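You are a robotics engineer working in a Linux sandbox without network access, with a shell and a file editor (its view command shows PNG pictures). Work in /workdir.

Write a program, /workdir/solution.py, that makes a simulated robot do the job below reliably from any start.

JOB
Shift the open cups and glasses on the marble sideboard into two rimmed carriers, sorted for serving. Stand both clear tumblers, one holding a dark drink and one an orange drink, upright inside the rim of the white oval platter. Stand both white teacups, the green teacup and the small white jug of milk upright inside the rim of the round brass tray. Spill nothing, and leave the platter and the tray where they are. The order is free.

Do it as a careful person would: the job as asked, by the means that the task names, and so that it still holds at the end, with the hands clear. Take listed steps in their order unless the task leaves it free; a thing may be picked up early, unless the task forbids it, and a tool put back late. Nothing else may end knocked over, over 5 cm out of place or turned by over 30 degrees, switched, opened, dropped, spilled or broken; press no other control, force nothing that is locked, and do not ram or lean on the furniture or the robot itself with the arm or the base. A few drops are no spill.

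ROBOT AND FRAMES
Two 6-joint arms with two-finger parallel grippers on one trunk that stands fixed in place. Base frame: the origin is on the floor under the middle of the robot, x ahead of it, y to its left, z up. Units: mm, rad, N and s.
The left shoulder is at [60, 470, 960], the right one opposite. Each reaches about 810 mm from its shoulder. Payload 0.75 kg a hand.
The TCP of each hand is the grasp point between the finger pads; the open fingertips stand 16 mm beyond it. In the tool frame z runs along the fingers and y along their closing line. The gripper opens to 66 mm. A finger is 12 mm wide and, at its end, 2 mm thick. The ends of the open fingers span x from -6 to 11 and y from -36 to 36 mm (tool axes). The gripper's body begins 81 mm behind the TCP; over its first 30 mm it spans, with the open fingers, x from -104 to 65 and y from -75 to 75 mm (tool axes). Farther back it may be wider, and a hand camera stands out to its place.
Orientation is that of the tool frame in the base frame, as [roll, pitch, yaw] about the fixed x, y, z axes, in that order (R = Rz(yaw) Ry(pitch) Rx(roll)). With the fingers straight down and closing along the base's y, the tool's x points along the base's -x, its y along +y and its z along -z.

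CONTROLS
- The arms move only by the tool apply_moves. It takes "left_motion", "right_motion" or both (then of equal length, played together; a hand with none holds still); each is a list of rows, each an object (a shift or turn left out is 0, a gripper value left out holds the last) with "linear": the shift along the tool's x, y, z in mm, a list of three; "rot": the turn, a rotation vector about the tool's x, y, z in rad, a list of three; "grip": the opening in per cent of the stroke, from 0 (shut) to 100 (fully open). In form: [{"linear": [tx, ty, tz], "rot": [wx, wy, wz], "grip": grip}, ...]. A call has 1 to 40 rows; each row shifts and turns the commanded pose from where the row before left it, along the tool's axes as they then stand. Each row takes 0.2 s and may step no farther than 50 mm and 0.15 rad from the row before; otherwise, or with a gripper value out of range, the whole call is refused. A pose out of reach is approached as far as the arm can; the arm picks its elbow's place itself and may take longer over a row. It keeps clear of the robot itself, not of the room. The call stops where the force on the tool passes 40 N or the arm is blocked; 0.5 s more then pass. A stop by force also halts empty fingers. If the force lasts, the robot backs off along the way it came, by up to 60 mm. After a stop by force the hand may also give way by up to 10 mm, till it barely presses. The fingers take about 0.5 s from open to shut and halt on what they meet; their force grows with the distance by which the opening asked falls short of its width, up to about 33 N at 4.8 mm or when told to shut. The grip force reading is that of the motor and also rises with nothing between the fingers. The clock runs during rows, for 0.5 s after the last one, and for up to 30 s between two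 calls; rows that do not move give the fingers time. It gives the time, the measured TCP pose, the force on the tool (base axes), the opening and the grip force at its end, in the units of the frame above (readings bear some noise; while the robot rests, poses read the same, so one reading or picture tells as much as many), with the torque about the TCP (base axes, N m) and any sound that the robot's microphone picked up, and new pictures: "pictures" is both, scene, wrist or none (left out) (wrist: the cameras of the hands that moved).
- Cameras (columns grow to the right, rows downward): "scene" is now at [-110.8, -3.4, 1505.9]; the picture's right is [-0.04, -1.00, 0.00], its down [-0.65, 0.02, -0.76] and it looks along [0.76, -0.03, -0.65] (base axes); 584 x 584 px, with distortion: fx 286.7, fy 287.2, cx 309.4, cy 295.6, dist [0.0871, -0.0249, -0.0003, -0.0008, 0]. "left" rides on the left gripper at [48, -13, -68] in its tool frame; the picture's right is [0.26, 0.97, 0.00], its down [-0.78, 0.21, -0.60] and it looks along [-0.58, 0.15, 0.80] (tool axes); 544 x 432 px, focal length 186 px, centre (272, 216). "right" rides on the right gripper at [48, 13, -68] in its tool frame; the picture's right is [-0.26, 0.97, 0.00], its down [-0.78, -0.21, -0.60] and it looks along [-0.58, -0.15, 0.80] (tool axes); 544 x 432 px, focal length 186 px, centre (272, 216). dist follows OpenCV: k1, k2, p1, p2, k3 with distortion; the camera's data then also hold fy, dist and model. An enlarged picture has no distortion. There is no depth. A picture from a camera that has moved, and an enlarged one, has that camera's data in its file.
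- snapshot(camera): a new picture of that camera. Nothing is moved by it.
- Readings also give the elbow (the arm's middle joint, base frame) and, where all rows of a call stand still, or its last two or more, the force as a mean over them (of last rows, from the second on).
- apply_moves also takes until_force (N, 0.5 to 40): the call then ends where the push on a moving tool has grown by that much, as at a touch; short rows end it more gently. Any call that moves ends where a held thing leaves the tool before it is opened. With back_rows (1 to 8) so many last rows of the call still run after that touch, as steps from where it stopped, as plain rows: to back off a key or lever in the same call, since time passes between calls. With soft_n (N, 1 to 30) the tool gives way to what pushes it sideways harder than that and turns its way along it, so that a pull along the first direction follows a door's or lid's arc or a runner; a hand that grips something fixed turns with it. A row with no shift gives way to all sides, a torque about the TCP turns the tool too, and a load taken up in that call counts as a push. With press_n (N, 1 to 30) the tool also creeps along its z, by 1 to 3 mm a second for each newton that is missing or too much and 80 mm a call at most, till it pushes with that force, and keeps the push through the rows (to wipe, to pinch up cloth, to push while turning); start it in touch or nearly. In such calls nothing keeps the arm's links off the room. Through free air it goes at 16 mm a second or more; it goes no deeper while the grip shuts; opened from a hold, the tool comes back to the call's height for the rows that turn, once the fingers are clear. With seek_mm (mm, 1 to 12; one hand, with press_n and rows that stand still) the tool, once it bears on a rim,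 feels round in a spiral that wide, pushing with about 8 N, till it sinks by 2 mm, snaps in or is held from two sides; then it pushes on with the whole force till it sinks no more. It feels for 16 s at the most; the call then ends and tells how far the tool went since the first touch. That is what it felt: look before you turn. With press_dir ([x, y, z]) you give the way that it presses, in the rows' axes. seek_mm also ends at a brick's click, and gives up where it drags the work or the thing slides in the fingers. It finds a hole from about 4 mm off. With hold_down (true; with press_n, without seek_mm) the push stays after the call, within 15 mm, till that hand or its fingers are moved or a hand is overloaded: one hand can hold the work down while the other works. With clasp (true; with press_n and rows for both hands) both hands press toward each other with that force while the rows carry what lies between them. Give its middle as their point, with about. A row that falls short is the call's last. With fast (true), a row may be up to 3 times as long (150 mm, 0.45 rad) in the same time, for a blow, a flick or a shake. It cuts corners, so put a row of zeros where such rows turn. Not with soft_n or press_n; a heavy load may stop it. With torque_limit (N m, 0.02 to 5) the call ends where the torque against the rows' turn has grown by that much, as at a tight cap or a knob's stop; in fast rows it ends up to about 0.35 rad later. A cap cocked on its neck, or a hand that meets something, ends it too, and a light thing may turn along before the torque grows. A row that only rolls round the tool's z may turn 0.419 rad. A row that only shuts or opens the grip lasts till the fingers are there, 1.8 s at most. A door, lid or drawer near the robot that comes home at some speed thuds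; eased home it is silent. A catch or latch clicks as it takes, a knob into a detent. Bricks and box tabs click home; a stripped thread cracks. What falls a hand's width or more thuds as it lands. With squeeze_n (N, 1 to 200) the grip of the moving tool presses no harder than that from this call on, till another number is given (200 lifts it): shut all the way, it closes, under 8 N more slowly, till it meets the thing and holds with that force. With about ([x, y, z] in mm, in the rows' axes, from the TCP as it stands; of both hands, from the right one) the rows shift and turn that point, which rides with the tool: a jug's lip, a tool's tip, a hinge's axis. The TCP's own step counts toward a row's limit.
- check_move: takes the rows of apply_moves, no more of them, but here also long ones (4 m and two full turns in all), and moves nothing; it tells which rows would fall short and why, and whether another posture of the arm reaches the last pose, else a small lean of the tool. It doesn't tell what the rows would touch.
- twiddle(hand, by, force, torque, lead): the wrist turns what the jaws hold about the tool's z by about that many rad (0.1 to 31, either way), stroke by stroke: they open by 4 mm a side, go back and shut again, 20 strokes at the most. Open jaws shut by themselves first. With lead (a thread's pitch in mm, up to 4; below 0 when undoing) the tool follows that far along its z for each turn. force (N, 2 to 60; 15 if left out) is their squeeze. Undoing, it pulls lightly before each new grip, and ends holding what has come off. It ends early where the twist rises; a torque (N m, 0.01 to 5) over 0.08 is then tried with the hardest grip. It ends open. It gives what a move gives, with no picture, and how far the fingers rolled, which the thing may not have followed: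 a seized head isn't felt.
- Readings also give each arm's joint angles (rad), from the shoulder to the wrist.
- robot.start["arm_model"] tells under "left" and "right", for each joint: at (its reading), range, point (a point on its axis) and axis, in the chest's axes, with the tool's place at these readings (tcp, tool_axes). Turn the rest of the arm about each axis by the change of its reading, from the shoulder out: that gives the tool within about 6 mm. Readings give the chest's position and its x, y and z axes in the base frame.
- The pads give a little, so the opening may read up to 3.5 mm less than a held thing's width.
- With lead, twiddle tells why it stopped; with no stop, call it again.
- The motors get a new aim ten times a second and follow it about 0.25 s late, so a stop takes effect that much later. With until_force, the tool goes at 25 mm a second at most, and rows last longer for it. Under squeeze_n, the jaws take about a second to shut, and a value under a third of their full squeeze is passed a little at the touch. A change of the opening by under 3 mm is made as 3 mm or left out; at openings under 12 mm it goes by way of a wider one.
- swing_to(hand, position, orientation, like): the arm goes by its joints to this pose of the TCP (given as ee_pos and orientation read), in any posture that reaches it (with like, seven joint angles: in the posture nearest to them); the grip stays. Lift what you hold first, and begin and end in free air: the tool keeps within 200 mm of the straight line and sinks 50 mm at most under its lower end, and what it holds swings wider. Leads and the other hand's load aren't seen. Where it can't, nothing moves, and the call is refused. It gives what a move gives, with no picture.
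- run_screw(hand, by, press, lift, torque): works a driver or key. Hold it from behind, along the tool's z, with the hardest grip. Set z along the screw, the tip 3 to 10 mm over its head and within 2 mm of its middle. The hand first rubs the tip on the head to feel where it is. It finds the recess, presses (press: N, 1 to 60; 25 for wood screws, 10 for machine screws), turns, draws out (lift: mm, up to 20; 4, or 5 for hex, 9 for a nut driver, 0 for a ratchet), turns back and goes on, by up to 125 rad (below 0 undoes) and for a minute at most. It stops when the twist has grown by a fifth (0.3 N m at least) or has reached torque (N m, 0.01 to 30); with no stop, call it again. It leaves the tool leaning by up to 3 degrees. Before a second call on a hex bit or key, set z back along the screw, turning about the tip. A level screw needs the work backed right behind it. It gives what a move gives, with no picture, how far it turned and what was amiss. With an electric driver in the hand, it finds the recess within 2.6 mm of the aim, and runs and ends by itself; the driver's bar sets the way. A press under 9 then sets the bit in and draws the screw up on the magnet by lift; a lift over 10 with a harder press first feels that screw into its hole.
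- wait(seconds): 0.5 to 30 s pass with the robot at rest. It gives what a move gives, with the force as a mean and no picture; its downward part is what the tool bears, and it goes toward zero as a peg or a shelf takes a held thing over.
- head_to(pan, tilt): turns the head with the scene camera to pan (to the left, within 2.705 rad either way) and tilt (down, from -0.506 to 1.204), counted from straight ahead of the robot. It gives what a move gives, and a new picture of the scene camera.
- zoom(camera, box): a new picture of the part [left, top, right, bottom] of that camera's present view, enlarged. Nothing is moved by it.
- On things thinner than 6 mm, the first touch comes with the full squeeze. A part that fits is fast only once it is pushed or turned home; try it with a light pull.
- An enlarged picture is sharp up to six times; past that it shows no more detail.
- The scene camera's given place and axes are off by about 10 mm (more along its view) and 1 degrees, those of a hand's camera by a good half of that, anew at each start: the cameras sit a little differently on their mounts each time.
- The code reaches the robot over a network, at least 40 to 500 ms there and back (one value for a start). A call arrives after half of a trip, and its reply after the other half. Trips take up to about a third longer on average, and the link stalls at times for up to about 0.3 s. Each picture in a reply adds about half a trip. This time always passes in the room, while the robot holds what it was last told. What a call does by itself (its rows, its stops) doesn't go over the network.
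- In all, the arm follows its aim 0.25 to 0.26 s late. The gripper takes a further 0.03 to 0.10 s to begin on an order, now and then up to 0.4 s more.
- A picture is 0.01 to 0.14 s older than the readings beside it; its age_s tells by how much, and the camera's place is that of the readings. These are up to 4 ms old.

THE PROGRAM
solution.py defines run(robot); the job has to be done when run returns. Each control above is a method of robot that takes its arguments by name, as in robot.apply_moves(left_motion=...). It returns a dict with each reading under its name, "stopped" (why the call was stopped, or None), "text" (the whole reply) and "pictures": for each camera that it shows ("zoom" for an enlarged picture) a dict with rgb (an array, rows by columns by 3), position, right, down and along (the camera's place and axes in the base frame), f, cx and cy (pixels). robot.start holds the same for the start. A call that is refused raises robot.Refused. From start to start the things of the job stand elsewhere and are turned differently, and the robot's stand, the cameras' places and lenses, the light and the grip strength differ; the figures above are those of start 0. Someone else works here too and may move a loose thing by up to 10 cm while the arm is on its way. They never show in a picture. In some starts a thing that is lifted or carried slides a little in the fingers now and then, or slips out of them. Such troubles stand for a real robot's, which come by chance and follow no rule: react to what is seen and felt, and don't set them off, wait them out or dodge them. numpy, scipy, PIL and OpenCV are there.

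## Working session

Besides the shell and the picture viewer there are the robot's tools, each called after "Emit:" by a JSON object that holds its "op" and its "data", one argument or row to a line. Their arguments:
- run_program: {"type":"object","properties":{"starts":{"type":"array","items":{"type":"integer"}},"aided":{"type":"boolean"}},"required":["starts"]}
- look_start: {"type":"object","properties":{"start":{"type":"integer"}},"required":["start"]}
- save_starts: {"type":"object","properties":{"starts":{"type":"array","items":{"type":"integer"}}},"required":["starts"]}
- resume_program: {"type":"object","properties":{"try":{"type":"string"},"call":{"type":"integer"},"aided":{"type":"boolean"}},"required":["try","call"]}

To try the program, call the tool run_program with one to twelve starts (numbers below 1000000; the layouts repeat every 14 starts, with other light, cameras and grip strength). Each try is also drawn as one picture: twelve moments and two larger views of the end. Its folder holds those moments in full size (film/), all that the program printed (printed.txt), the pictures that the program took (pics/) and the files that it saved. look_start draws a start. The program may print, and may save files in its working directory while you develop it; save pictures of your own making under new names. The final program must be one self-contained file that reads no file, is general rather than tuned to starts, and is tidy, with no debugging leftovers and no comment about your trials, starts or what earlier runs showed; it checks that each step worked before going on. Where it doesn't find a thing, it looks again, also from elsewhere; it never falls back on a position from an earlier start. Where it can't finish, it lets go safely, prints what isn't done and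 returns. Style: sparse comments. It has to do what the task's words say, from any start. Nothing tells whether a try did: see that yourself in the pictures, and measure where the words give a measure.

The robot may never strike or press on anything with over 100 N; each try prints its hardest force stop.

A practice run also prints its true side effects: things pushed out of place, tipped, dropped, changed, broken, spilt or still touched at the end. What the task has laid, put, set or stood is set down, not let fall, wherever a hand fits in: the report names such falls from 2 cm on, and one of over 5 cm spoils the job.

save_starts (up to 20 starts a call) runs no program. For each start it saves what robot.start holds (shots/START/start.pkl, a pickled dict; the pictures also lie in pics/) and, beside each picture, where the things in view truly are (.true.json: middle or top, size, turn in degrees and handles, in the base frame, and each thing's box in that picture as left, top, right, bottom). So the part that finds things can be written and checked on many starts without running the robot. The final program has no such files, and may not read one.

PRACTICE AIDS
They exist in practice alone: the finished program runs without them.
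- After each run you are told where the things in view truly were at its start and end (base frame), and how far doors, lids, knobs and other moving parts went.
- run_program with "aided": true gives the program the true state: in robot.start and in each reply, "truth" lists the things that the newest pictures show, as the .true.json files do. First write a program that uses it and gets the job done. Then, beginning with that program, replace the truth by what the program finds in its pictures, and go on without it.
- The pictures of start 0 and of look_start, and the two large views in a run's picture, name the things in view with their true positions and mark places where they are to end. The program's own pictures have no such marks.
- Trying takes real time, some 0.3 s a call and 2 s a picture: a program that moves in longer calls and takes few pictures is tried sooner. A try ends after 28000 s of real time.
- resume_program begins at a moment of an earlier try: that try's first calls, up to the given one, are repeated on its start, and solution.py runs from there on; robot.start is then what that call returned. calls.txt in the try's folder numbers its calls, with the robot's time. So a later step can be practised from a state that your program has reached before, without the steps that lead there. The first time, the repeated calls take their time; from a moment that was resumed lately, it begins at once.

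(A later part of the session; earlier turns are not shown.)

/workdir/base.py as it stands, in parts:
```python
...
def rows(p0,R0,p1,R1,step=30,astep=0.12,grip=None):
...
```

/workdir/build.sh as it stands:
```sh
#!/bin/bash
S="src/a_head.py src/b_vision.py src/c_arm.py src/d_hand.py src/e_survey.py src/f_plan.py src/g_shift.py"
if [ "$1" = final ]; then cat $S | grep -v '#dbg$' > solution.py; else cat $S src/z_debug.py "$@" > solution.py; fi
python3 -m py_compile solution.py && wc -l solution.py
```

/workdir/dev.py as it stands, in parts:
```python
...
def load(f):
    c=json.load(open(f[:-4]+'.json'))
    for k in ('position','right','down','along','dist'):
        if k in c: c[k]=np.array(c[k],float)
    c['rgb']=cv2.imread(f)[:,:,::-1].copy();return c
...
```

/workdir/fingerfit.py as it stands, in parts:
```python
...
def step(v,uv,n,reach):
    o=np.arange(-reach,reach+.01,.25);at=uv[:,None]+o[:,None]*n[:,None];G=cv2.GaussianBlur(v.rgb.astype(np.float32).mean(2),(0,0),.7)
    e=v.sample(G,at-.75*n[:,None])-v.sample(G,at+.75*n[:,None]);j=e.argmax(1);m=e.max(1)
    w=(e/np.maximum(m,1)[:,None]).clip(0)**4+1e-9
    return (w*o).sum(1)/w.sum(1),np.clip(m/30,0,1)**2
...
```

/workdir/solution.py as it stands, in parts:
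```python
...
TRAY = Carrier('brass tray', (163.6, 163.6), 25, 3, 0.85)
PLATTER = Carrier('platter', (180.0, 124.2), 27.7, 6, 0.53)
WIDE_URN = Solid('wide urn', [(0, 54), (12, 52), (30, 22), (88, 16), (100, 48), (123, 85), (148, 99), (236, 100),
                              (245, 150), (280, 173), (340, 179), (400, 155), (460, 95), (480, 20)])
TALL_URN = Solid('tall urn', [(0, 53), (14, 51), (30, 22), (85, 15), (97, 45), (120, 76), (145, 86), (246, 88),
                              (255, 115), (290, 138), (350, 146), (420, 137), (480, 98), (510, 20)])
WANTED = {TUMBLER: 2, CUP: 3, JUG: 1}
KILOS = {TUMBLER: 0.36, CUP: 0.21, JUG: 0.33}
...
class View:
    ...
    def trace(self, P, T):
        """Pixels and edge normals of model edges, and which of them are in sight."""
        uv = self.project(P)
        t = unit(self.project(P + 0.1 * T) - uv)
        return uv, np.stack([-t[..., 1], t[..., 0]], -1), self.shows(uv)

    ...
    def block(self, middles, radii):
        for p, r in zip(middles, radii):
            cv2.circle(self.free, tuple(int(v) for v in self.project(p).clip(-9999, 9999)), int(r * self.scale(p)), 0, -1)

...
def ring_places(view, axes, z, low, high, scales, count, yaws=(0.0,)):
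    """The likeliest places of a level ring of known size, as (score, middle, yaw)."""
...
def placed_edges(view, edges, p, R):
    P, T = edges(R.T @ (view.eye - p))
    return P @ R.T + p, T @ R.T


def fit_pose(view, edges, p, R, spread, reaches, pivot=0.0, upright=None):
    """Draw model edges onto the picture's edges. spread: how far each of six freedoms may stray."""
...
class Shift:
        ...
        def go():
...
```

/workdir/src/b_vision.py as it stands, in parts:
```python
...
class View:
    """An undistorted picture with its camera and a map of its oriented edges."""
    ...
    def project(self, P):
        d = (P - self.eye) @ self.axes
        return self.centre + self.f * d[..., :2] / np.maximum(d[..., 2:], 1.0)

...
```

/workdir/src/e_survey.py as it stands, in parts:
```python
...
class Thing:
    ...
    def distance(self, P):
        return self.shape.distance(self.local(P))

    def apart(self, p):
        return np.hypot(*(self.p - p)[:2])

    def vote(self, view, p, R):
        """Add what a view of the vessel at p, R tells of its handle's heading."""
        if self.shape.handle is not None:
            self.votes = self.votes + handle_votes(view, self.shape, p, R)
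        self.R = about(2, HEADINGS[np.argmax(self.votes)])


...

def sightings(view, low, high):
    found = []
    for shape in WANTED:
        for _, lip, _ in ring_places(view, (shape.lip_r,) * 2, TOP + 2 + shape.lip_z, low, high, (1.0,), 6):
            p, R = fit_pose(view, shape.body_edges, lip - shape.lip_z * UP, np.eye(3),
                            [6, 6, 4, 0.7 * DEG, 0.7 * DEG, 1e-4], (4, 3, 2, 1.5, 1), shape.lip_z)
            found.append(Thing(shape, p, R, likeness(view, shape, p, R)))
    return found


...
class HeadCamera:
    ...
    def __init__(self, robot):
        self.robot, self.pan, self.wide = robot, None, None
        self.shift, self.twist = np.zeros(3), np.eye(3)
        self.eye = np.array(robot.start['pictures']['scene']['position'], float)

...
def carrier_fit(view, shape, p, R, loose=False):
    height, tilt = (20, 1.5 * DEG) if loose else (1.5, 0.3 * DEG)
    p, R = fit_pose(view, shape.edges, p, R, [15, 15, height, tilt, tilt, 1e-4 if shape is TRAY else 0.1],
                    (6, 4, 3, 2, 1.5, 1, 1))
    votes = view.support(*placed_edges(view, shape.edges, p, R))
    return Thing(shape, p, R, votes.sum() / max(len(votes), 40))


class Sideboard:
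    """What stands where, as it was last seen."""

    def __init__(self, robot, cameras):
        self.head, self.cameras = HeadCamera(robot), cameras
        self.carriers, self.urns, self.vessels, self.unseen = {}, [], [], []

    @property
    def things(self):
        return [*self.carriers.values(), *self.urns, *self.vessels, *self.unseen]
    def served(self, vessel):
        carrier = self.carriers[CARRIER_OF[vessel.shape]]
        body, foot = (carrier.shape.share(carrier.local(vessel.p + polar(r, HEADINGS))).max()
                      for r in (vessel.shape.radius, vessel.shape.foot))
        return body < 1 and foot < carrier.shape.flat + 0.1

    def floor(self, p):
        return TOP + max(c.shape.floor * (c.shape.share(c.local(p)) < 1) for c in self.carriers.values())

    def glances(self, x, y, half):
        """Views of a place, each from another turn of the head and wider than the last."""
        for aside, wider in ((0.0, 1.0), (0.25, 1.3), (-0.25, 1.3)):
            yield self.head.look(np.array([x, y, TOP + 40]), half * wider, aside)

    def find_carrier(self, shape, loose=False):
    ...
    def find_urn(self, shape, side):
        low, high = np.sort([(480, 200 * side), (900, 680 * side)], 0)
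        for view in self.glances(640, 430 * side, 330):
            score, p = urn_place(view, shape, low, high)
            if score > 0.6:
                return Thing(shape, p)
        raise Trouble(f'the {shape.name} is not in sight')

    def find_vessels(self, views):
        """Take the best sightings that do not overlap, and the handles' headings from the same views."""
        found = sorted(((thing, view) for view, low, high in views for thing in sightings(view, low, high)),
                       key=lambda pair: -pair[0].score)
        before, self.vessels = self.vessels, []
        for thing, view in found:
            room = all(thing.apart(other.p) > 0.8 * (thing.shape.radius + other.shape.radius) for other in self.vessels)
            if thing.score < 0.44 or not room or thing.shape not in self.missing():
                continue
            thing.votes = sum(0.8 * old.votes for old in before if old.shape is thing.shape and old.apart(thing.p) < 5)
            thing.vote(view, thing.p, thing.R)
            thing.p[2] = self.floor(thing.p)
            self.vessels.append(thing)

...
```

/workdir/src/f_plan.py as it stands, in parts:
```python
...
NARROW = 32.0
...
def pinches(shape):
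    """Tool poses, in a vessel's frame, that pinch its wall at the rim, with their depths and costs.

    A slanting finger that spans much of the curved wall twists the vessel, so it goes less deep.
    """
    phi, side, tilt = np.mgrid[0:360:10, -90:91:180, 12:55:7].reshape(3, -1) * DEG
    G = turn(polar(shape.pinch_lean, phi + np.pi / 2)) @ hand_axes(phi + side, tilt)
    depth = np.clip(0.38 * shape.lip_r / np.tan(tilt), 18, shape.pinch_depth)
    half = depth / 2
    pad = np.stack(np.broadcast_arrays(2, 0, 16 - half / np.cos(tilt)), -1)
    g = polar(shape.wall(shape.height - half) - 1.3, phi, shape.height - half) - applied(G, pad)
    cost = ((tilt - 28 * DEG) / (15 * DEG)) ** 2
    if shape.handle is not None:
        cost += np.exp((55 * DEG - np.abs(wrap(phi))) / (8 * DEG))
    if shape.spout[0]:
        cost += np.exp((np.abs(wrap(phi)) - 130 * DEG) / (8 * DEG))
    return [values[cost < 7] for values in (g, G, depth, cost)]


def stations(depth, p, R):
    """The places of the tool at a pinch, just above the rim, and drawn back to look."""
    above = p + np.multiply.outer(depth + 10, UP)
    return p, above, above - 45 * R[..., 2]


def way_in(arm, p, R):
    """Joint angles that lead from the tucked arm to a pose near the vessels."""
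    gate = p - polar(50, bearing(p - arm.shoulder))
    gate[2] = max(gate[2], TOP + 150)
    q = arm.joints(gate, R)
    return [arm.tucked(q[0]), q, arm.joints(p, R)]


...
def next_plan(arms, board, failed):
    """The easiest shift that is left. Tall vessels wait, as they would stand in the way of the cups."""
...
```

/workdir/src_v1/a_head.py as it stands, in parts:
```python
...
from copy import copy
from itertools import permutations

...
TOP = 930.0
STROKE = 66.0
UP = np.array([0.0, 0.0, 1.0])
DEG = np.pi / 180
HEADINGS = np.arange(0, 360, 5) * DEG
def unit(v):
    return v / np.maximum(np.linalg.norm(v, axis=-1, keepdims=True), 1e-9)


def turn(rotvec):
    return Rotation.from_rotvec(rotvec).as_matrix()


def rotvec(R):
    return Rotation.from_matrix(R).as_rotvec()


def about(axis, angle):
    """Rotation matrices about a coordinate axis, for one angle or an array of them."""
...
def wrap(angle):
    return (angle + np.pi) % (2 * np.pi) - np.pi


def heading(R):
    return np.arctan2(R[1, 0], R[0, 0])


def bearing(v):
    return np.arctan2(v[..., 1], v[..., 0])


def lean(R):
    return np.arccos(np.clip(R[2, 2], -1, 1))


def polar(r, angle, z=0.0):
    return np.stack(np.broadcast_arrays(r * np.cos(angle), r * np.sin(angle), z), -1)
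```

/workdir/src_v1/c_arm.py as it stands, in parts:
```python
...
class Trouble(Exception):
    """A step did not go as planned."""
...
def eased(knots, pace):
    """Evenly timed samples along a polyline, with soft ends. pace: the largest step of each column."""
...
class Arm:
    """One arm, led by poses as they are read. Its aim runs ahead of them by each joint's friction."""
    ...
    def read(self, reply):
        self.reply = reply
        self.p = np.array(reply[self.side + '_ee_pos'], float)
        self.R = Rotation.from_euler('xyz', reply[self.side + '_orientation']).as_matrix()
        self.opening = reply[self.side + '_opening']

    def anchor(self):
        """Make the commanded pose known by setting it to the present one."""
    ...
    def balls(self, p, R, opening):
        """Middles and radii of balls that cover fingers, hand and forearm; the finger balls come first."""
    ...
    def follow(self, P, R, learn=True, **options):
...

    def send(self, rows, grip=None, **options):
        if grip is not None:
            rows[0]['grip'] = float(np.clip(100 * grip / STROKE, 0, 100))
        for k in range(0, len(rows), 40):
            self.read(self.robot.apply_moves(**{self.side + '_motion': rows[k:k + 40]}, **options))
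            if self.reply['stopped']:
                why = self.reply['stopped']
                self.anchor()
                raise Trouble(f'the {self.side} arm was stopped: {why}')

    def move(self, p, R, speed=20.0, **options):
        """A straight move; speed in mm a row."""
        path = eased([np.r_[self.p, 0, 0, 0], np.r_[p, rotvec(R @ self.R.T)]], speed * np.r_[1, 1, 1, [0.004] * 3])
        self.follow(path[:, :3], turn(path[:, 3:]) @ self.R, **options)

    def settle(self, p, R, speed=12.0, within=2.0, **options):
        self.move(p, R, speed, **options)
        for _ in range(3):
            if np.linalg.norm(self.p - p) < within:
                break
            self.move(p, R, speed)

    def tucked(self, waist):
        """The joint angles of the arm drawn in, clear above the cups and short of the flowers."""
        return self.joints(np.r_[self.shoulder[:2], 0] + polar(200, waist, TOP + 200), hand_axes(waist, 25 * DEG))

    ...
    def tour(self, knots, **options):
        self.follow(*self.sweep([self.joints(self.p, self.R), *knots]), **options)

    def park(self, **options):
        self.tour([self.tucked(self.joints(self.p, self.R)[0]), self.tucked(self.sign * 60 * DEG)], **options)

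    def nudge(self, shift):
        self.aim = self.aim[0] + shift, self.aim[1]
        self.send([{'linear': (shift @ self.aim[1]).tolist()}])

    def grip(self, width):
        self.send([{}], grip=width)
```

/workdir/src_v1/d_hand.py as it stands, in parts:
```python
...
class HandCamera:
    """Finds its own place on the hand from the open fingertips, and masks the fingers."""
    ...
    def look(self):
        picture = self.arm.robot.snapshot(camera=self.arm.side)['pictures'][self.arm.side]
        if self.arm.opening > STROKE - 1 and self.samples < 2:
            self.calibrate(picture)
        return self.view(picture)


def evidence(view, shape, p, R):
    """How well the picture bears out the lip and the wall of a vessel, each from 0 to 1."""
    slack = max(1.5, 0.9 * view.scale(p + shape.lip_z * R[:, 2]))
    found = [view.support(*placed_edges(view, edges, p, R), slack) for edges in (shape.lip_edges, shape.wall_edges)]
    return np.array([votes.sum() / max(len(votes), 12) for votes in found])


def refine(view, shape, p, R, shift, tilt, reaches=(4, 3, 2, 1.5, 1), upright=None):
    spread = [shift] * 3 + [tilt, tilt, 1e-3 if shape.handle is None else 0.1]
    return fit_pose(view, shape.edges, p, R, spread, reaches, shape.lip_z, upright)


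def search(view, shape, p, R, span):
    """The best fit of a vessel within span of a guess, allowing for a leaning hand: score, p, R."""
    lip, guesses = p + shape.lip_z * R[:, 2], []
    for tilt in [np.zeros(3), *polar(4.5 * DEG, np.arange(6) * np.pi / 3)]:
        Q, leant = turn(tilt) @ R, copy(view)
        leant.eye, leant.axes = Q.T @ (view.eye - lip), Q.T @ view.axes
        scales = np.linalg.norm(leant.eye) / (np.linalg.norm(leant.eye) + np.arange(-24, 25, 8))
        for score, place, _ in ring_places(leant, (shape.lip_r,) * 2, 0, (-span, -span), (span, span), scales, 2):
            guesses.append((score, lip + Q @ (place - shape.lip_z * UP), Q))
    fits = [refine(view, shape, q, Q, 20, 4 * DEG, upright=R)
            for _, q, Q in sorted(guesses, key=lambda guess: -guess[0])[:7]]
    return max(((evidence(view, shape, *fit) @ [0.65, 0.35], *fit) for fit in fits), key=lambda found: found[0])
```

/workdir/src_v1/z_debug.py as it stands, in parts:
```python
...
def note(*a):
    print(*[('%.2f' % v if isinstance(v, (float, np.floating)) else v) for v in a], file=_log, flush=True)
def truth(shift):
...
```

```bash
cd /workdir && python3 - <<'E'
def sub(f, a, b):
    s = open('src/'+f).read(); assert s.count(a) == 1, (f, a, s.count(a)); open('src/'+f, 'w').write(s.replace(a, b))
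sub('f_plan.py', 'cost = ((tilt - 28 * DEG) / (15 * DEG)) ** 2', 'cost = (KILOS[shape] * (tilt - 28 * DEG) / (3.2 * DEG)) ** 2')

s = open('src/e_survey.py').read()
s = s[:s.index('    def find_vessels')] + '''    def find_vessels(self, found, before):
        """Take the best sightings that do not overlap, and the handles' headings from the same views."""
        self.vessels = []
        for thing, view in sorted(found, key=lambda pair: -pair[0].score):
            if thing.score < 0.44 or thing.shape not in self.missing() or self.taken(thing):
                continue
            thing.votes = sum(0.8 * old.votes for old in before if old.shape is thing.shape and old.apart(thing.p) < 5)
            thing.vote(view, thing.p, thing.R)
            thing.p[2] = self.floor(thing.p)
            self.vessels.append(thing)

    def taken(self, thing):
        return any(thing.apart(other.p) < 0.8 * (thing.shape.radius + other.shape.radius) for other in self.vessels)

    def missing(self):
        return [shape for shape, n in WANTED.items() for _ in range(n - sum(v.shape is shape for v in self.vessels))]

    def sweep(self, half, aside=0.0):
        found = []
        for y in (-620, -370, -125, 125, 370, 620):
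            view = self.head.look(np.array([480, y, TOP + 40]), half, aside)
            found += [(thing, view) for thing in sightings(view, WANTED, (230, y - 165), (700, y + 165))]
        return found

    def scout(self):
        """Look with the hand cameras, and closely with the head wherever they see a missing vessel."""
        found = []
        for camera in self.cameras.values():
            for shape, p in camera.scout(set(self.missing()), self.vessels):
                view = self.head.look(p + 40 * UP, 130)
                for thing in sightings(view, [shape], p - 45, p + 45):
                    thing.score += 0.1
                    found.append((thing, view))
        return found

    def survey(self):
        if not self.urns:
            self.find_carrier(TRAY, loose=True)
            self.urns = [self.find_urn(WIDE_URN, 1), self.find_urn(TALL_URN, -1)]
        for shape in (TRAY, PLATTER):
            carrier = self.find_carrier(shape)
            self.carriers[shape] = Thing(shape, np.r_[carrier.p[:2], TOP], about(2, heading(carrier.R)))
        before, found = self.vessels + self.unseen, []
        for look in (lambda: self.sweep(260), lambda: self.sweep(220, 0.3), self.scout):
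            found += look()
            self.find_vessels(found, before)
            if not self.missing():
                break
        self.unseen = [old for old in before if old.shape in self.missing() and not self.taken(old)]
'''
s = s.replace('def sightings(view, low, high):\n    found = []\n    for shape in WANTED:', 'def sightings(view, shapes, low, high):\n    found = []\n    for shape in shapes:')
s = s.replace('"""What stands where, as it was last seen."""', '"""What stands where. Vessels that have dropped out of sight are kept as obstacles, in unseen."""')
s = s.replace('''        self.eye = np.array(robot.start['pictures']['scene']['position'], float)''', '''        self.eye = np.array(robot.start['pictures']['scene']['position'], float)''')
open('src/e_survey.py', 'w').write(s)

sub('d_hand.py', '''        return self.view(picture)

''', '''        return self.view(picture)

    def scout(self, shapes, known):
        """Swing the hand over the sideboard: (shape, place) for each likely vessel besides the known ones."""
        arm, hints = self.arm, []
        for waist in arm.sign * np.array([35, 10, -15, -40]) * DEG:
            arm.tour([arm.tucked(waist)], grip=STROKE)
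            view = self.look()
            view.block([v.p + arm.offset + v.shape.height / 2 * UP for v in known], [45] * len(known))
            for shape in shapes:
                score, p, R = search(view, shape, np.r_[arm.shoulder[:2], TOP] + polar(420, waist), np.eye(3), 150)
                note('scout', arm.side, waist / DEG, shape.name, score, p - arm.offset, rotvec(R) / DEG)  #dbg
                if score > 0.5:
                    hints.append((shape, np.r_[(p - arm.offset)[:2], TOP]))
        arm.park()
        return hints

''')
E
cat > src/g_shift.py <<'E'


# ---------------------------------------------------------------- shifting

def halts(places):
    """Where a route is broken for a look: before each climb, and after some 200 mm."""
    length = np.r_[0, np.linalg.norm(np.diff(places, axis=0), axis=1).cumsum()]
    stops = [0]
    for k in range(1, len(places) - 1):
        gone, left = length[k] - length[stops[-1]], length[-1] - length[k]
        climbs = places[k, 2] < TOP + 22 < places[k + 1, 2]
        if left > 45 and gone > (45 if climbs else 200):
            stops.append(k)
    return stops + [len(places) - 1]


class Shift:
    """Carries out a plan. p, R is the vessel's pose as the arm reads it; h, H is its pose in the hand."""

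    def __init__(self, plan, board):
        self.plan, self.board, self.camera = plan, board, board.cameras[plan.arm]
        self.arm, self.vessel, self.shape = plan.arm, plan.vessel, plan.vessel.shape
        self.p, self.R = self.vessel.p + self.arm.offset, self.vessel.R
        self.h = self.H = self.opening = None

    def station(self, k):
        R = self.R @ self.plan.G
        return stations(self.plan.depth, self.p + self.R @ self.plan.g, R)[k], R

    def holding(self):
        return bool(self.arm.load) and 1.0 < self.arm.opening < 14

    def foot(self):
        """Where the held vessel is on the head camera's map."""
        return self.arm.p + self.arm.R @ self.h - self.arm.offset

    def head_view(self, p, half):
        view = self.board.head.look(p, half)
        middles, radii = self.arm.balls(self.arm.p, self.arm.R, self.arm.opening)
        view.block(middles - self.arm.offset, radii + 3)
        return view

    def check_places(self, things, route):
        """Make sure that those things which stand near the route are still where they were seen."""
        for thing in things:
            if np.linalg.norm(route - thing.p, axis=1).min() > thing.shape.span + 120:
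                continue
            view = self.head_view(thing.p + 40 * UP, thing.shape.span + 60)
            if self.arm.load:
                view.block([self.foot() + self.shape.height / 2 * UP], [60])
            if view.trace(*placed_edges(view, thing.shape.edges, thing.p, thing.R))[2].mean() < 0.7:
                continue
            if thing.shape in WANTED:
                p, R = refine(view, thing.shape, thing.p, thing.R, 5, DEG)
                score = evidence(view, thing.shape, p, R).mean()
            else:
                fit = carrier_fit(view, thing.shape, thing.p, thing.R)
                p, score = fit.p, fit.score
            note('check', thing.shape.name, p - thing.p, score, self.arm.load)  #dbg
            if score < 0.3 or thing.apart(p) > 10:
                raise Trouble(f'the {thing.shape.name} is not seen where it was')

    def approach(self):
        arm, vessel, board = self.arm, self.vessel, self.board
        arm.tour(way_in(arm, *self.station(2)), grip=STROKE)
        view = self.camera.look()
        score, p, R = search(view, self.shape, self.p, self.R, 42)
        note('hover', score, 'off', p - vessel.p, 'vs expected', p - self.p, 'lean', rotvec(R @ self.R.T) / DEG)  #dbg
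        if score < 0.5:
            raise Trouble(f'the {self.shape.name} is not seen where it was')
        off = np.linalg.norm(p - self.p)
        if off > 34:
            arm.offset = arm.offset + 10 * unit(p - self.p)
            raise Trouble(f'the {self.shape.name} is {off:.0f} mm from where it was')
        vessel.vote(view, p, R)
        if abs(wrap(heading(vessel.R) - heading(self.R))) > 20 * DEG:
            raise Trouble(f'the handle of the {self.shape.name} points elsewhere')
        self.p, self.R, before, arm.offset = p, R, arm.offset, p - vessel.p
        try:
            self.check_places([*board.carriers.values(), *board.vessels], self.plan.places)
        except Trouble:
            arm.offset = before
            raise

    def sight(self, shift):
        view = self.camera.look()
        p, R = refine(view, self.shape, self.p, self.R, shift, 2 * DEG)
        note('sight', 10 * evidence(view, self.shape, p, R), p - self.p, rotvec(R @ self.R.T) / DEG)  #dbg
        if evidence(view, self.shape, p, R).mean() < 0.35:
            raise Trouble(f'the {self.shape.name} is not seen under the fingers')
        self.p, self.R = p, R

    def pinch(self):
        arm = self.arm
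        arm.settle(*self.station(1), within=3, grip=NARROW)
        self.sight(6)
        for _ in range(3):
            arm.settle(*self.station(0), speed=8, within=1.5)
            self.sight(4)
            note('miss', (self.station(0)[0] - arm.p) @ arm.R)  #dbg
            if np.all(np.abs((self.station(0)[0] - arm.p) @ arm.R) < (4, 2.5, 3.5)):
                break
        self.h, self.H = (self.p - arm.p) @ arm.R, arm.R.T @ self.R
        arm.offset = self.p - self.vessel.p
        arm.grip(0)
        note('shut', arm.opening, arm.reply[arm.side + '_gripper_force'])  #dbg
        arm.load, self.opening = KILOS[self.shape], arm.opening
        if not self.holding():
            raise Trouble(f'the fingers did not shut on the wall of the {self.shape.name}')

    def hang(self):
        """See how the vessel hangs in the fingers now, and whether that is still a good hold."""
        arm, shape = self.arm, self.shape
        if not self.holding():
            raise Trouble(f'the {shape.name} slipped out of the fingers')
        view, p, R = self.camera.look(), arm.p + arm.R @ self.h, arm.R @ self.H
        dump(self, view)  #dbg
        score, q, Q = hang_fit(view, shape, p, R)
        if score < 0.58 or abs(arm.opening - self.opening) > 0.8:
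            score, q, Q = max((hang_fit(view, shape, *guess) for guess in slides(arm, p, R)), key=lambda fit: fit[0])
        depth = shape.height - (arm.p + arm.R @ (2, 0, 16) - q) @ Q[:, 2]
        twist = np.arccos(np.clip(Q[:, 2] @ arm.R @ self.plan.G[2], -1, 1))
        note('hang', score, 'foot', q - p, 'rot', rotvec(Q @ R.T) / DEG, 'open', arm.opening, 'depth', depth, 'twist', twist / DEG, truth(self))  #dbg
        if score < 0.42 or depth < 11 or twist > 13 * DEG or arm.opening < self.opening - 2.5:
            raise Trouble(f'the {shape.name} has slid in the fingers')
        self.h, self.H, self.opening = (q - arm.p) @ arm.R, arm.R.T @ Q, arm.opening

    def hand_poses(self, places, headings):
        R = about(2, headings - self.plan.headings[0]) @ self.R @ self.H.T
        return places + self.arm.offset - R @ self.h, R

    def hold_at(self, place, yaw):
        self.arm.settle(*self.hand_poses(place, yaw), speed=8, within=3)

    def carry(self, places, headings):
        path = eased(np.c_[places, headings], [22, 22, 10, 0.08])
        self.arm.follow(*self.hand_poses(path[:, :3], path[:, 3]))

    def steer(self, place, yaw):
        """See with the head camera where the vessel truly hangs, and bring it to its place."""
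        arm, p, R = self.arm, self.foot(), about(2, yaw)
        view = self.head_view(p + 40 * UP, 100)
        lip = self.shape.lip_z * UP
        rings = ring_places(view, (self.shape.lip_r,) * 2, (p + lip)[2], p - 20, p + 20, (1.0,), 3)
        fits = [fit_pose(view, self.shape.edges, ring - lip, R, [5, 5, 0.2, DEG, DEG, 0.05], (4, 3, 2, 1.5, 1), lip[2])
                for _, ring, _ in rings]
        score, q, Q = max((scored(view, self.shape, *fit) for fit in fits), key=lambda fit: fit[0])
        seen = view.trace(*placed_edges(view, self.shape.lip_edges, q, Q))[2].mean()
        note('steer', score, 'seen', seen, 'expected', p, 'err', q - p, 'lean', rotvec(Q @ R.T) / DEG, truth(self))  #dbg
        if score > 0.5 and seen > 0.3:
            arm.offset = arm.offset - (q - p) * [1, 1, 0]
        if np.linalg.norm(self.hand_poses(place, yaw)[0] - arm.p) > 3:
            self.hold_at(place, yaw)

    def set_down(self, free):
        """Lower the vessel through so much free air, then until the hand sinks no more, and let go."""
        arm, stalls = self.arm, 0
        goal = arm.p - free * UP
        for _ in range(3):
            if attempt(lambda: arm.move(goal, arm.R, speed=6, learn=False)):
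                break
        while stalls < 3 and self.holding() and self.foot()[2] > TOP - 25:
            z = arm.p[2]
            stopped = not attempt(lambda: arm.nudge(-3.5 * UP))
            note('down', self.foot(), arm.p[2] - z, arm.reply[arm.side + '_force'], truth(self))  #dbg
            if stopped:
                attempt(lambda: arm.move(np.r_[goal[:2], z - 2], arm.R, speed=6, learn=False))
            stalls = stalls + 1 if stopped or z - arm.p[2] < 1.2 else 0
            if stalls == 2 and arm.reply[arm.side + '_force'][2] > 8:
                break
        self.vessel.p = np.r_[self.foot()[:2], self.board.floor(self.foot())]
        attempt(lambda: arm.nudge(5 * UP))
        if self.holding():
            arm.load = 0.0
            arm.grip(NARROW)

    def perform(self):
        places, headings = self.plan.places, self.plan.headings
        others = [v for v in self.board.vessels if v is not self.vessel]
        self.approach()
        self.pinch()
        self.hold_at(places[0], headings[0])
        self.hang()
        for a, b in pairwise(halts(places)):
            if a:
                self.check_places(others, places[a:b + 1])
            self.carry(places[a:b + 1], headings[a:b + 1])
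            self.hang()
            self.steer(places[b], headings[b])
        self.hang()
        self.set_down(max(self.foot()[2] - self.board.floor(self.foot()) - 5, 2))

    def abandon(self):
        """After trouble with the vessel still in hand: stand it on the nearest level spot of its route."""
        places, headings, board = self.plan.places, self.plan.headings, self.board
        level = [k for k, (p, yaw) in enumerate(zip(places, headings)) if board.bears(self.shape, p, yaw)] + [0]
        here = np.linalg.norm(places - self.foot(), axis=1).argmin()
        there = min(level, key=lambda k: abs(k - here))
        if there != here:
            way = np.linspace(here, there, abs(there - here) + 1).round().astype(int)
            attempt(lambda: self.carry(np.r_[[self.foot()], places[way] + 10 * UP], headings[np.r_[here, way]]))
        self.set_down(max(self.foot()[2] - board.floor(self.foot()) - 20, 2))

    def withdraw(self):
        arm = self.arm
        arm.load = 0.0
        if 1.0 < arm.opening < NARROW - 3:
            arm.grip(NARROW)
        if arm.p[2] < TOP + self.shape.height + 25:
            R, (_, above, back) = arm.R, stations(self.plan.depth, arm.p, arm.R)
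            arm.move(above, R, 10)
            arm.move(back, R, 15)
        arm.tour([*way_in(arm, arm.p, arm.R)[-2::-1], arm.tucked(arm.sign * 60 * DEG)])


def attempt(step):
    """Run a step and tell whether it worked."""
    try:
        step()
        return True
    except Trouble as trouble:
        print(f'Trouble: {trouble}.')
        note('TROUBLE', trouble)  #dbg
        return False


def serve(arms, board):
    failed = []
    for arm in arms:
        arm.anchor()
        arm.park()
    for _ in range(ROUNDS):
        board.survey()
        note('SURVEY', [(t.shape.name, t.p.round().tolist(), round(heading(t.R) / DEG), round(float(t.score), 2)) for t in board.things])  #dbg
        plan = next_plan(arms, board, failed)
        if plan is None:
            return
        note('PLAN', plan.arm.side, plan.vessel.shape.name, plan.vessel.p, '->', plan.places[-1], 'cost', plan.cost, 'tilt', np.arccos(-plan.G[2, 2]) / DEG, 'phi', bearing(plan.g) / DEG, 'top', plan.places[:, 2].max() - TOP)  #dbg
        shift, spot = Shift(plan, board), plan.vessel.p + plan.vessel.R @ plan.g
        if not attempt(shift.perform):
            failed.append(spot)
            if shift.holding():
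                attempt(shift.abandon)
        if not any(attempt(shift.withdraw) for _ in range(3)):
            raise Trouble(f'the {plan.arm.side} arm cannot be drawn back')
    board.survey()


def run(robot):
    arms = [Arm(robot, side) for side in ('left', 'right')]
    board = Sideboard(robot, {arm: HandCamera(arm) for arm in arms})
    attempt(lambda: serve(arms, board))
    waiting = [v.shape.name for v in board.vessels if not board.served(v)]
    missing = [shape.name for shape in board.missing()]
    if waiting or missing:
        print(f'Not done. Not on its carrier: {waiting}. Not found: {missing}.')
    else:
        print('All six vessels stand on their carriers.')
E
python3 - <<'E'
def sub(f, a, b):
    s = open('/workdir/src/'+f).read(); assert s.count(a) == 1, (f, a, s.count(a)); open('/workdir/src/'+f, 'w').write(s.replace(a, b))
sub('a_head.py', 'import permutations', 'import pairwise, permutations')
sub('a_head.py', 'STROKE = 66.0\n', 'STROKE = 66.0\nROUNDS = 20\n')
sub('a_head.py', '''def lean(R):
    return np.arccos(np.clip(R[2, 2], -1, 1))


''', '')
sub('d_hand.py', '''def refine(view''', '''def scored(view, shape, p, R):
    return evidence(view, shape, p, R) @ [0.65, 0.35], p, R


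def refine(view''')
sub('d_hand.py', '''    return max(((evidence(view, shape, *fit) @ [0.65, 0.35], *fit) for fit in fits), key=lambda found: found[0])
''', '''    return max((scored(view, shape, *fit) for fit in fits), key=lambda fit: fit[0])


def hang_fit(view, shape, p, R):
    return scored(view, shape, *refine(view, shape, p, R, 6, 6 * DEG, (6, 4, 3, 2, 1.5, 1)))


def slides(arm, p, R):
    """Poses that a vessel at p, R may have taken by swinging, drooping and sinking in the fingers."""
    outward = unit(np.cross(UP, p - arm.p))
    for swing, droop, sink in product((0, -7, 7, -14, 14), (0, 8), (0, 7, 14)):
        Q = turn(droop * DEG * outward) @ turn(swing * DEG * arm.R[:, 1])
        yield arm.p + Q @ (p - arm.p) - sink * UP, Q @ R
''')
sub('a_head.py', 'pairwise, permutations', 'pairwise, permutations, product')
sub('e_survey.py', '''    def glances(''', '''    def bears(self, shape, p, yaw):
        """Whether a vessel would stand level below p, clear of the carriers' rims."""
        skin = np.r_[p[:2], self.floor(p) + 4] + shape.skin @ about(2, yaw).T
        return all(carrier.distance(skin).min() > 0 for carrier in self.carriers.values())

    def glances(''')
sub('c_arm.py', '''            self.read(self.robot.apply_moves(**{self.side + '_motion': rows[k:k + 40]}, **options))
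            if self.reply['stopped']:
                why = self.reply['stopped']
                self.anchor()
''', '''            try:
                self.read(self.robot.apply_moves(**{self.side + '_motion': rows[k:k + 40]}))
                why = self.reply['stopped']
            except self.robot.Refused as refusal:
                why = str(refusal)
            if why:
                self.anchor()
''')
sub('c_arm.py', 'def send(self, rows, grip=None, **options):', 'def send(self, rows, grip=None):')
open('/workdir/src/z_debug.py', 'a').write('''
import pickle as _pk
_n = [0]
def dump(shift, view):
    a = shift.arm; _n[0] += 1
    _pk.dump(dict(rgb=view.rgb, eye=view.eye, axes=view.axes, f=view.f, c=view.centre, free=np.packbits(view.free), p=a.p, R=a.R, h=shift.h, H=shift.H, G=shift.plan.G, shape=shift.shape.name, opening=a.opening), open('hang%03d.pkl' % _n[0], 'wb'))
''')
E
./build.sh; grep -n "lean(" solution.py
```

```text
1374 solution.py
```

```bash
cd /workdir && python3 - <<'E'
def sub(f, a, b):
    s = open('/workdir/src/'+f).read(); assert s.count(a) == 1, (f, a, s.count(a)); open('/workdir/src/'+f, 'w').write(s.replace(a, b))
sub('e_survey.py', '''                    return found
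        raise Trouble(f'the {shape.name} is not in sight')

    def find_urn''', '''                    return found
        if known:
            return known
        raise Trouble(f'the {shape.name} is not in sight')

    def find_urn''')
E
cat > /tmp/probe.py <<'E'


def run(robot):
    arms = [Arm(robot, side) for side in ('left', 'right')]
    board = Sideboard(robot, {arm: HandCamera(arm) for arm in arms})
    for arm in arms:
        arm.anchor(); arm.park()
    board.survey()
    note('SURVEY', [(t.shape.name, t.p.round().tolist()) for t in board.vessels])
    full = list(board.vessels)
    data = []
    for arm, camera in board.cameras.items():
        for waist in arm.sign * np.array([35, 10, -15, -40]) * DEG:
            arm.tour([arm.tucked(waist)], grip=STROKE)
            view = camera.look()
            z = [camera.view(robot.zoom(camera=arm.side, box=box)['pictures']['zoom']) for box in ([136, 40, 408, 256],)]
            data.append((arm.side, waist, arm.shoulder, [dict(rgb=v.rgb, eye=v.eye, axes=v.axes, f=v.f, c=v.centre, free=v.free) for v in [view] + z]))
        arm.park()
    _pk.dump(([(t.shape.name, t.p) for t in full], data), open('scout.pkl', 'wb'))
E
./build.sh /tmp/probe.py
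```

```text
1395 solution.py
```

Emit:
{"op": "run_program", "data": {
  "starts": [2,7]
}}

```text
start 2: the program ran to its end; ended at 73 s after 48 calls; force stops 0; side effects: none; picture: runs/013_start2/film.png
truly, at the start (base frame, mm): tumbler middle [570.0, -397.0, 976.0], turned 86.0 degrees; platter top [535.0, -110.0, 936.0], turned 0.0 degrees; tumbler middle [457.0, -359.0, 976.0], turned -122.0 degrees; teacup middle [541.0, -496.0, 961.0], turned -180.0 degrees; brass tray top [520.0, 190.0, 933.0], turned -90.0 degrees; teacup middle [399.0, 458.0, 961.0], turned -134.0 degrees; teacup middle [530.0, 442.0, 961.0], turned 90.0 degrees; milk jug middle [429.0, 651.0, 980.0], turned -16.0 degrees; brass tray middle [520.0, 190.0, 943.0], turned -90.0 degrees; candle drawer ring middle [352.0, -595.0, 832.0], turned to 0.0 degrees (shut 0.0, open 120.0); drawer key middle [365.0, 140.0, 842.0], turned to -0.0 degrees (shut 0.0, open 90.0); silk daisy middle [547.0, 457.0, 1181.0], turned -90.0 degrees; silk marigold middle [588.0, 419.0, 1181.0], turned -90.0 degrees; silk marigold middle [570.0, 444.0, 1212.0], turned -90.0 degrees; silk marigold middle [609.0, 408.0, 1205.0], turned -90.0 degrees; silk marigold middle [546.0, 509.0, 1181.0], turned -90.0 degrees
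truly, at the end (base frame, mm): tumbler middle [570.0, -397.0, 976.0], turned 86.0 degrees; platter top [535.0, -110.0, 936.0], turned 0.0 degrees; tumbler middle [457.0, -359.0, 976.0], turned -122.0 degrees; teacup middle [541.0, -496.0, 961.0], turned -180.0 degrees; brass tray top [520.0, 190.0, 933.0], turned -90.0 degrees; teacup middle [399.0, 458.0, 961.0], turned -134.0 degrees; teacup middle [530.0, 442.0, 961.0], turned 90.0 degrees; milk jug middle [429.0, 651.0, 980.0], turned -16.0 degrees; candle drawer ring middle [352.0, -595.0, 832.0], turned to 0.0 degrees (shut 0.0, open 120.0); silk marigold middle [551.0, 581.0, 1183.0], turned -90.0 degrees; silk marigold middle [546.0, 509.0, 1181.0], turned -90.0 degrees; silk marigold middle [545.0, 536.0, 1219.0], turned -90.0 degrees; silk daisy middle [547.0, 457.0, 1181.0], turned -90.0 degrees; silver drawer ring middle [352.0, 435.0, 832.0], turned to 0.0 degrees (shut 0.0, open 120.0); silk marigold middle [583.0, 614.0, 1183.0], turned -90.0 degrees; silk marigold middle [572.0, 587.0, 1217.0], turned -90.0 degrees
truly, parts that move: candle drawer ring turns from 0 (shut) to 120 (open) degrees: 0 at the start, 0 to 0 on the way, 0 at the end; drawer key turns from 0 (shut) to 90 (open) degrees: -0 at the start, -0 to -0 on the way, -0 at the end; silver drawer ring turns from 0 (shut) to 120 (open) degrees: 0 at the start, 0 to 0 on the way, 0 at the end; linen drawer ring turns from 0 (shut) to 120 (open) degrees: 0 at the start, 0 to 0 on the way, 0 at the end; silver drawer ring turns from 0 (shut) to 120 (open) degrees: 0 at the start, 0 to 0 on the way, 0 at the end; silver drawer ring turns from 0 (shut) to 120 (open) degrees: 0 at the start, 0 to 0 on the way, 0 at the end

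start 7: the program ran to its end; ended at 78 s after 49 calls; force stops 0; side effects: none; picture: runs/013_start7/film.png
truly, at the start (base frame, mm): tumbler middle [512.0, -317.0, 976.0], turned 104.0 degrees; platter top [435.0, -110.0, 936.0], turned 0.0 degrees; tumbler middle [298.0, -334.0, 976.0], turned -56.0 degrees; teacup middle [310.0, -526.0, 961.0], turned -110.0 degrees; brass tray top [438.0, 196.0, 933.0], turned -179.0 degrees; teacup middle [310.0, 442.0, 961.0], turned 90.0 degrees; teacup middle [430.0, 442.0, 961.0], turned 90.0 degrees; milk jug middle [342.0, 607.0, 980.0], turned -118.0 degrees; brass tray middle [438.0, 196.0, 943.0], turned -179.0 degrees; serving platter middle [435.0, -110.0, 944.0], turned 0.0 degrees; silk daisy middle [447.0, 457.0, 1181.0], turned -90.0 degrees; silk marigold middle [509.0, 408.0, 1205.0], turned -90.0 degrees; silk marigold middle [470.0, 444.0, 1212.0], turned -90.0 degrees; drawer key middle [265.0, 140.0, 842.0], turned to -0.0 degrees (shut 0.0, open 90.0); silver drawer ring middle [252.0, -135.0, 832.0], turned to 0.0 degrees (shut 0.0, open 120.0); silk marigold middle [446.0, 509.0, 1181.0], turned -90.0 degrees
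truly, at the end (base frame, mm): tumbler middle [512.0, -317.0, 976.0], turned 104.0 degrees; platter top [435.0, -110.0, 936.0], turned 0.0 degrees; tumbler middle [298.0, -334.0, 976.0], turned -56.0 degrees; teacup middle [310.0, -526.0, 961.0], turned -110.0 degrees; brass tray top [438.0, 196.0, 933.0], turned -179.0 degrees; teacup middle [310.0, 442.0, 961.0], turned 90.0 degrees; teacup middle [430.0, 442.0, 961.0], turned 90.0 degrees; milk jug middle [342.0, 607.0, 980.0], turned -118.0 degrees; silk marigold middle [451.0, 581.0, 1183.0], turned -90.0 degrees; silk marigold middle [446.0, 509.0, 1181.0], turned -90.0 degrees; silk marigold middle [445.0, 536.0, 1219.0], turned -90.0 degrees; silk marigold middle [483.0, 614.0, 1183.0], turned -90.0 degrees; candle drawer ring middle [252.0, -595.0, 832.0], turned to 0.0 degrees (shut 0.0, open 120.0); silk marigold middle [472.0, 587.0, 1217.0], turned -90.0 degrees; silk daisy middle [447.0, 457.0, 1181.0], turned -90.0 degrees; silk marigold middle [467.0, 485.0, 1241.0], turned -90.0 degrees
truly, parts that move: drawer key turns from 0 (shut) to 90 (open) degrees: -0 at the start, -0 to -0 on the way, -0 at the end; silver drawer ring turns from 0 (shut) to 120 (open) degrees: 0 at the start, 0 to 0 on the way, 0 at the end; candle drawer ring turns from 0 (shut) to 120 (open) degrees: 0 at the start, 0 to 0 on the way, 0 at the end
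```

```bash
cd /workdir && cat > sc.py <<'E'
exec(''.join(open('src/%s.py'%n).read() for n in('a_head','b_vision','c_arm','d_hand','e_survey','f_plan')))
note=lambda *a:None
import pickle,time
np.set_printoptions(precision=1,suppress=True,linewidth=200)
SH={s.name:s for s in WANTED}
def mk(d):
    v=View(dict(rgb=d['rgb'],f=d['f'],cx=d['c'][0]+.5,cy=d['c'][1]+.5),d['eye'],d['axes'])
    v.free=d['free'] if d['free'].ndim==2 else np.unpackbits(d['free'])[:v.free.size].reshape(v.free.shape)
    return v
def draw(v,shape,p,R,im,col=(255,0,255)):
    P,T=placed_edges(v,shape.edges,p,R)
    for u in v.project(P): cv2.circle(im,tuple(int(x) for x in u.clip(-999,9999)),1,col,-1)
E
cat > /tmp/t.py <<'E'
exec(open('sc.py').read())
ims=[]
for st in (2,7):
  things,data=pickle.load(open(f'runs/013_start{st}/scout.pkl','rb'))
  for side,waist,sh,vs in data:
    v=mk(vs[0]);im=v.rgb.copy();out=[]
    for shape in WANTED:
        t0=time.time()
        score,p,R=search(v,shape,np.r_[sh[:2],TOP]+polar(420,waist),np.eye(3),150)
        n,q=min(things,key=lambda t:np.linalg.norm(t[1]-p))
        out.append('%s %.2f->%s %.0f'%(shape.name[:3],score,n[:3],np.linalg.norm((q-p)[:2])))
        if score>.5: draw(v,shape,p,R,im)
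    print(st,side,int(waist/DEG),out,'%.1fs'%(time.time()-t0))
    if st==2: ims.append(cv2.resize(im[::-1,::-1],None,fx=.7,fy=.7))
cv2.imwrite('/tmp/m.png',np.vstack([np.hstack(ims[:4]),np.hstack(ims[4:])])[...,::-1])
E
python3 - < /tmp/t.py
```

```text
2 left 35 ['tum 0.69->mil 35', 'tea 0.57->mil 120', 'mil 0.87->mil 24'] 2.9s
2 left 10 ['tum 0.51->tea 6', 'tea 0.82->tea 26', 'mil 0.51->tea 55'] 3.2s
2 left -14 ['tum 0.58->tea 14', 'tea 0.82->tea 12', 'mil 0.57->tea 50'] 3.6s
2 left -40 ['tum 0.40->tea 204', 'tea 0.43->tea 226', 'mil 0.46->tea 223'] 3.4s
2 right -35 ['tum 0.40->tea 270', 'tea 0.45->tea 300', 'mil 0.46->tea 377'] 3.6s
2 right -10 ['tum 0.69->tea 14', 'tea 0.81->tea 20', 'mil 0.43->tea 43'] 3.5s
2 right 14 ['tum 0.61->tum 39', 'tea 0.47->tum 61', 'mil 0.52->tum 48'] 3.1s
2 right 40 ['tum 0.30->tum 67', 'tea 0.40->tum 22', 'mil 0.41->tum 66'] 3.5s
7 left 35 ['tum 0.42->mil 41', 'tea 0.53->mil 89', 'mil 0.75->mil 30'] 3.3s
7 left 10 ['tum 0.49->tea 37', 'tea 0.76->tea 28', 'mil 0.47->tea 105'] 3.2s
7 left -14 ['tum 0.46->tea 32', 'tea 0.82->tea 36', 'mil 0.46->tea 61'] 3.6s
7 left -40 ['tum 0.40->tea 200', 'tea 0.46->tea 278', 'mil 0.49->tea 204'] 3.2s
7 right -35 ['tum 0.42->tea 258', 'tea 0.45->tea 308', 'mil 0.40->tea 205'] 3.3s
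7 right -10 ['tum 0.26->tea 275', 'tea 0.77->tea 23', 'mil 0.38->tea 237'] 3.2s
7 right 14 ['tum 0.48->tum 22', 'tea 0.83->tea 25', 'mil 0.44->tum 50'] 3.4s
7 right 40 ['tum 0.69->tum 28', 'tea 0.63->tum 24', 'mil 0.34->tum 24'] 3.2s
```

View /tmp/m.png

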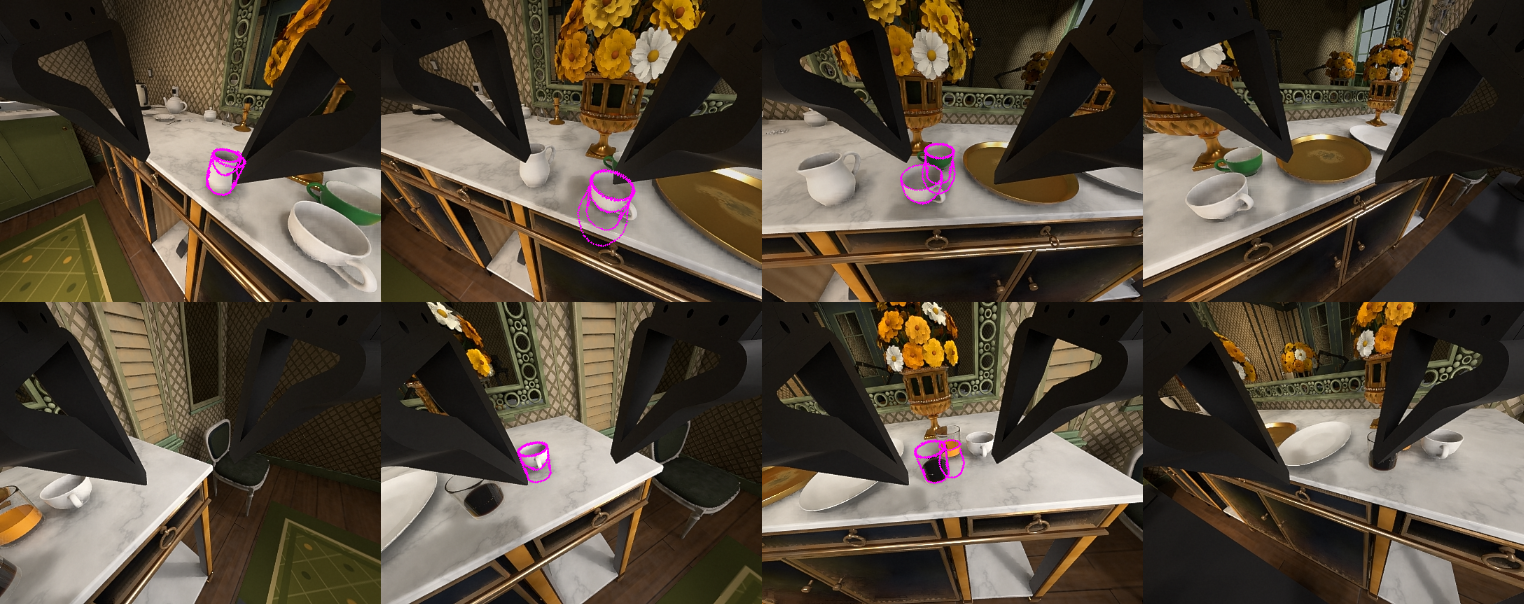

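```bash
cd /workdir && sed -i 's/                if score > 0.5:\n                    hints/XX/' src/d_hand.py && python3 - <<'E'
def sub(f, a, b):
    s = open('/workdir/src/'+f).read(); assert s.count(a) == 1, (f, a, s.count(a)); open('/workdir/src/'+f, 'w').write(s.replace(a, b))
sub('d_hand.py', '''                if score > 0.5:
                    hints''', '''                if score > 0.55:
                    hints''')
sub('e_survey.py', 'p - 45, p + 45', 'p - 55, p + 55')
E
./build.sh
```

```text
1376 solution.py
```

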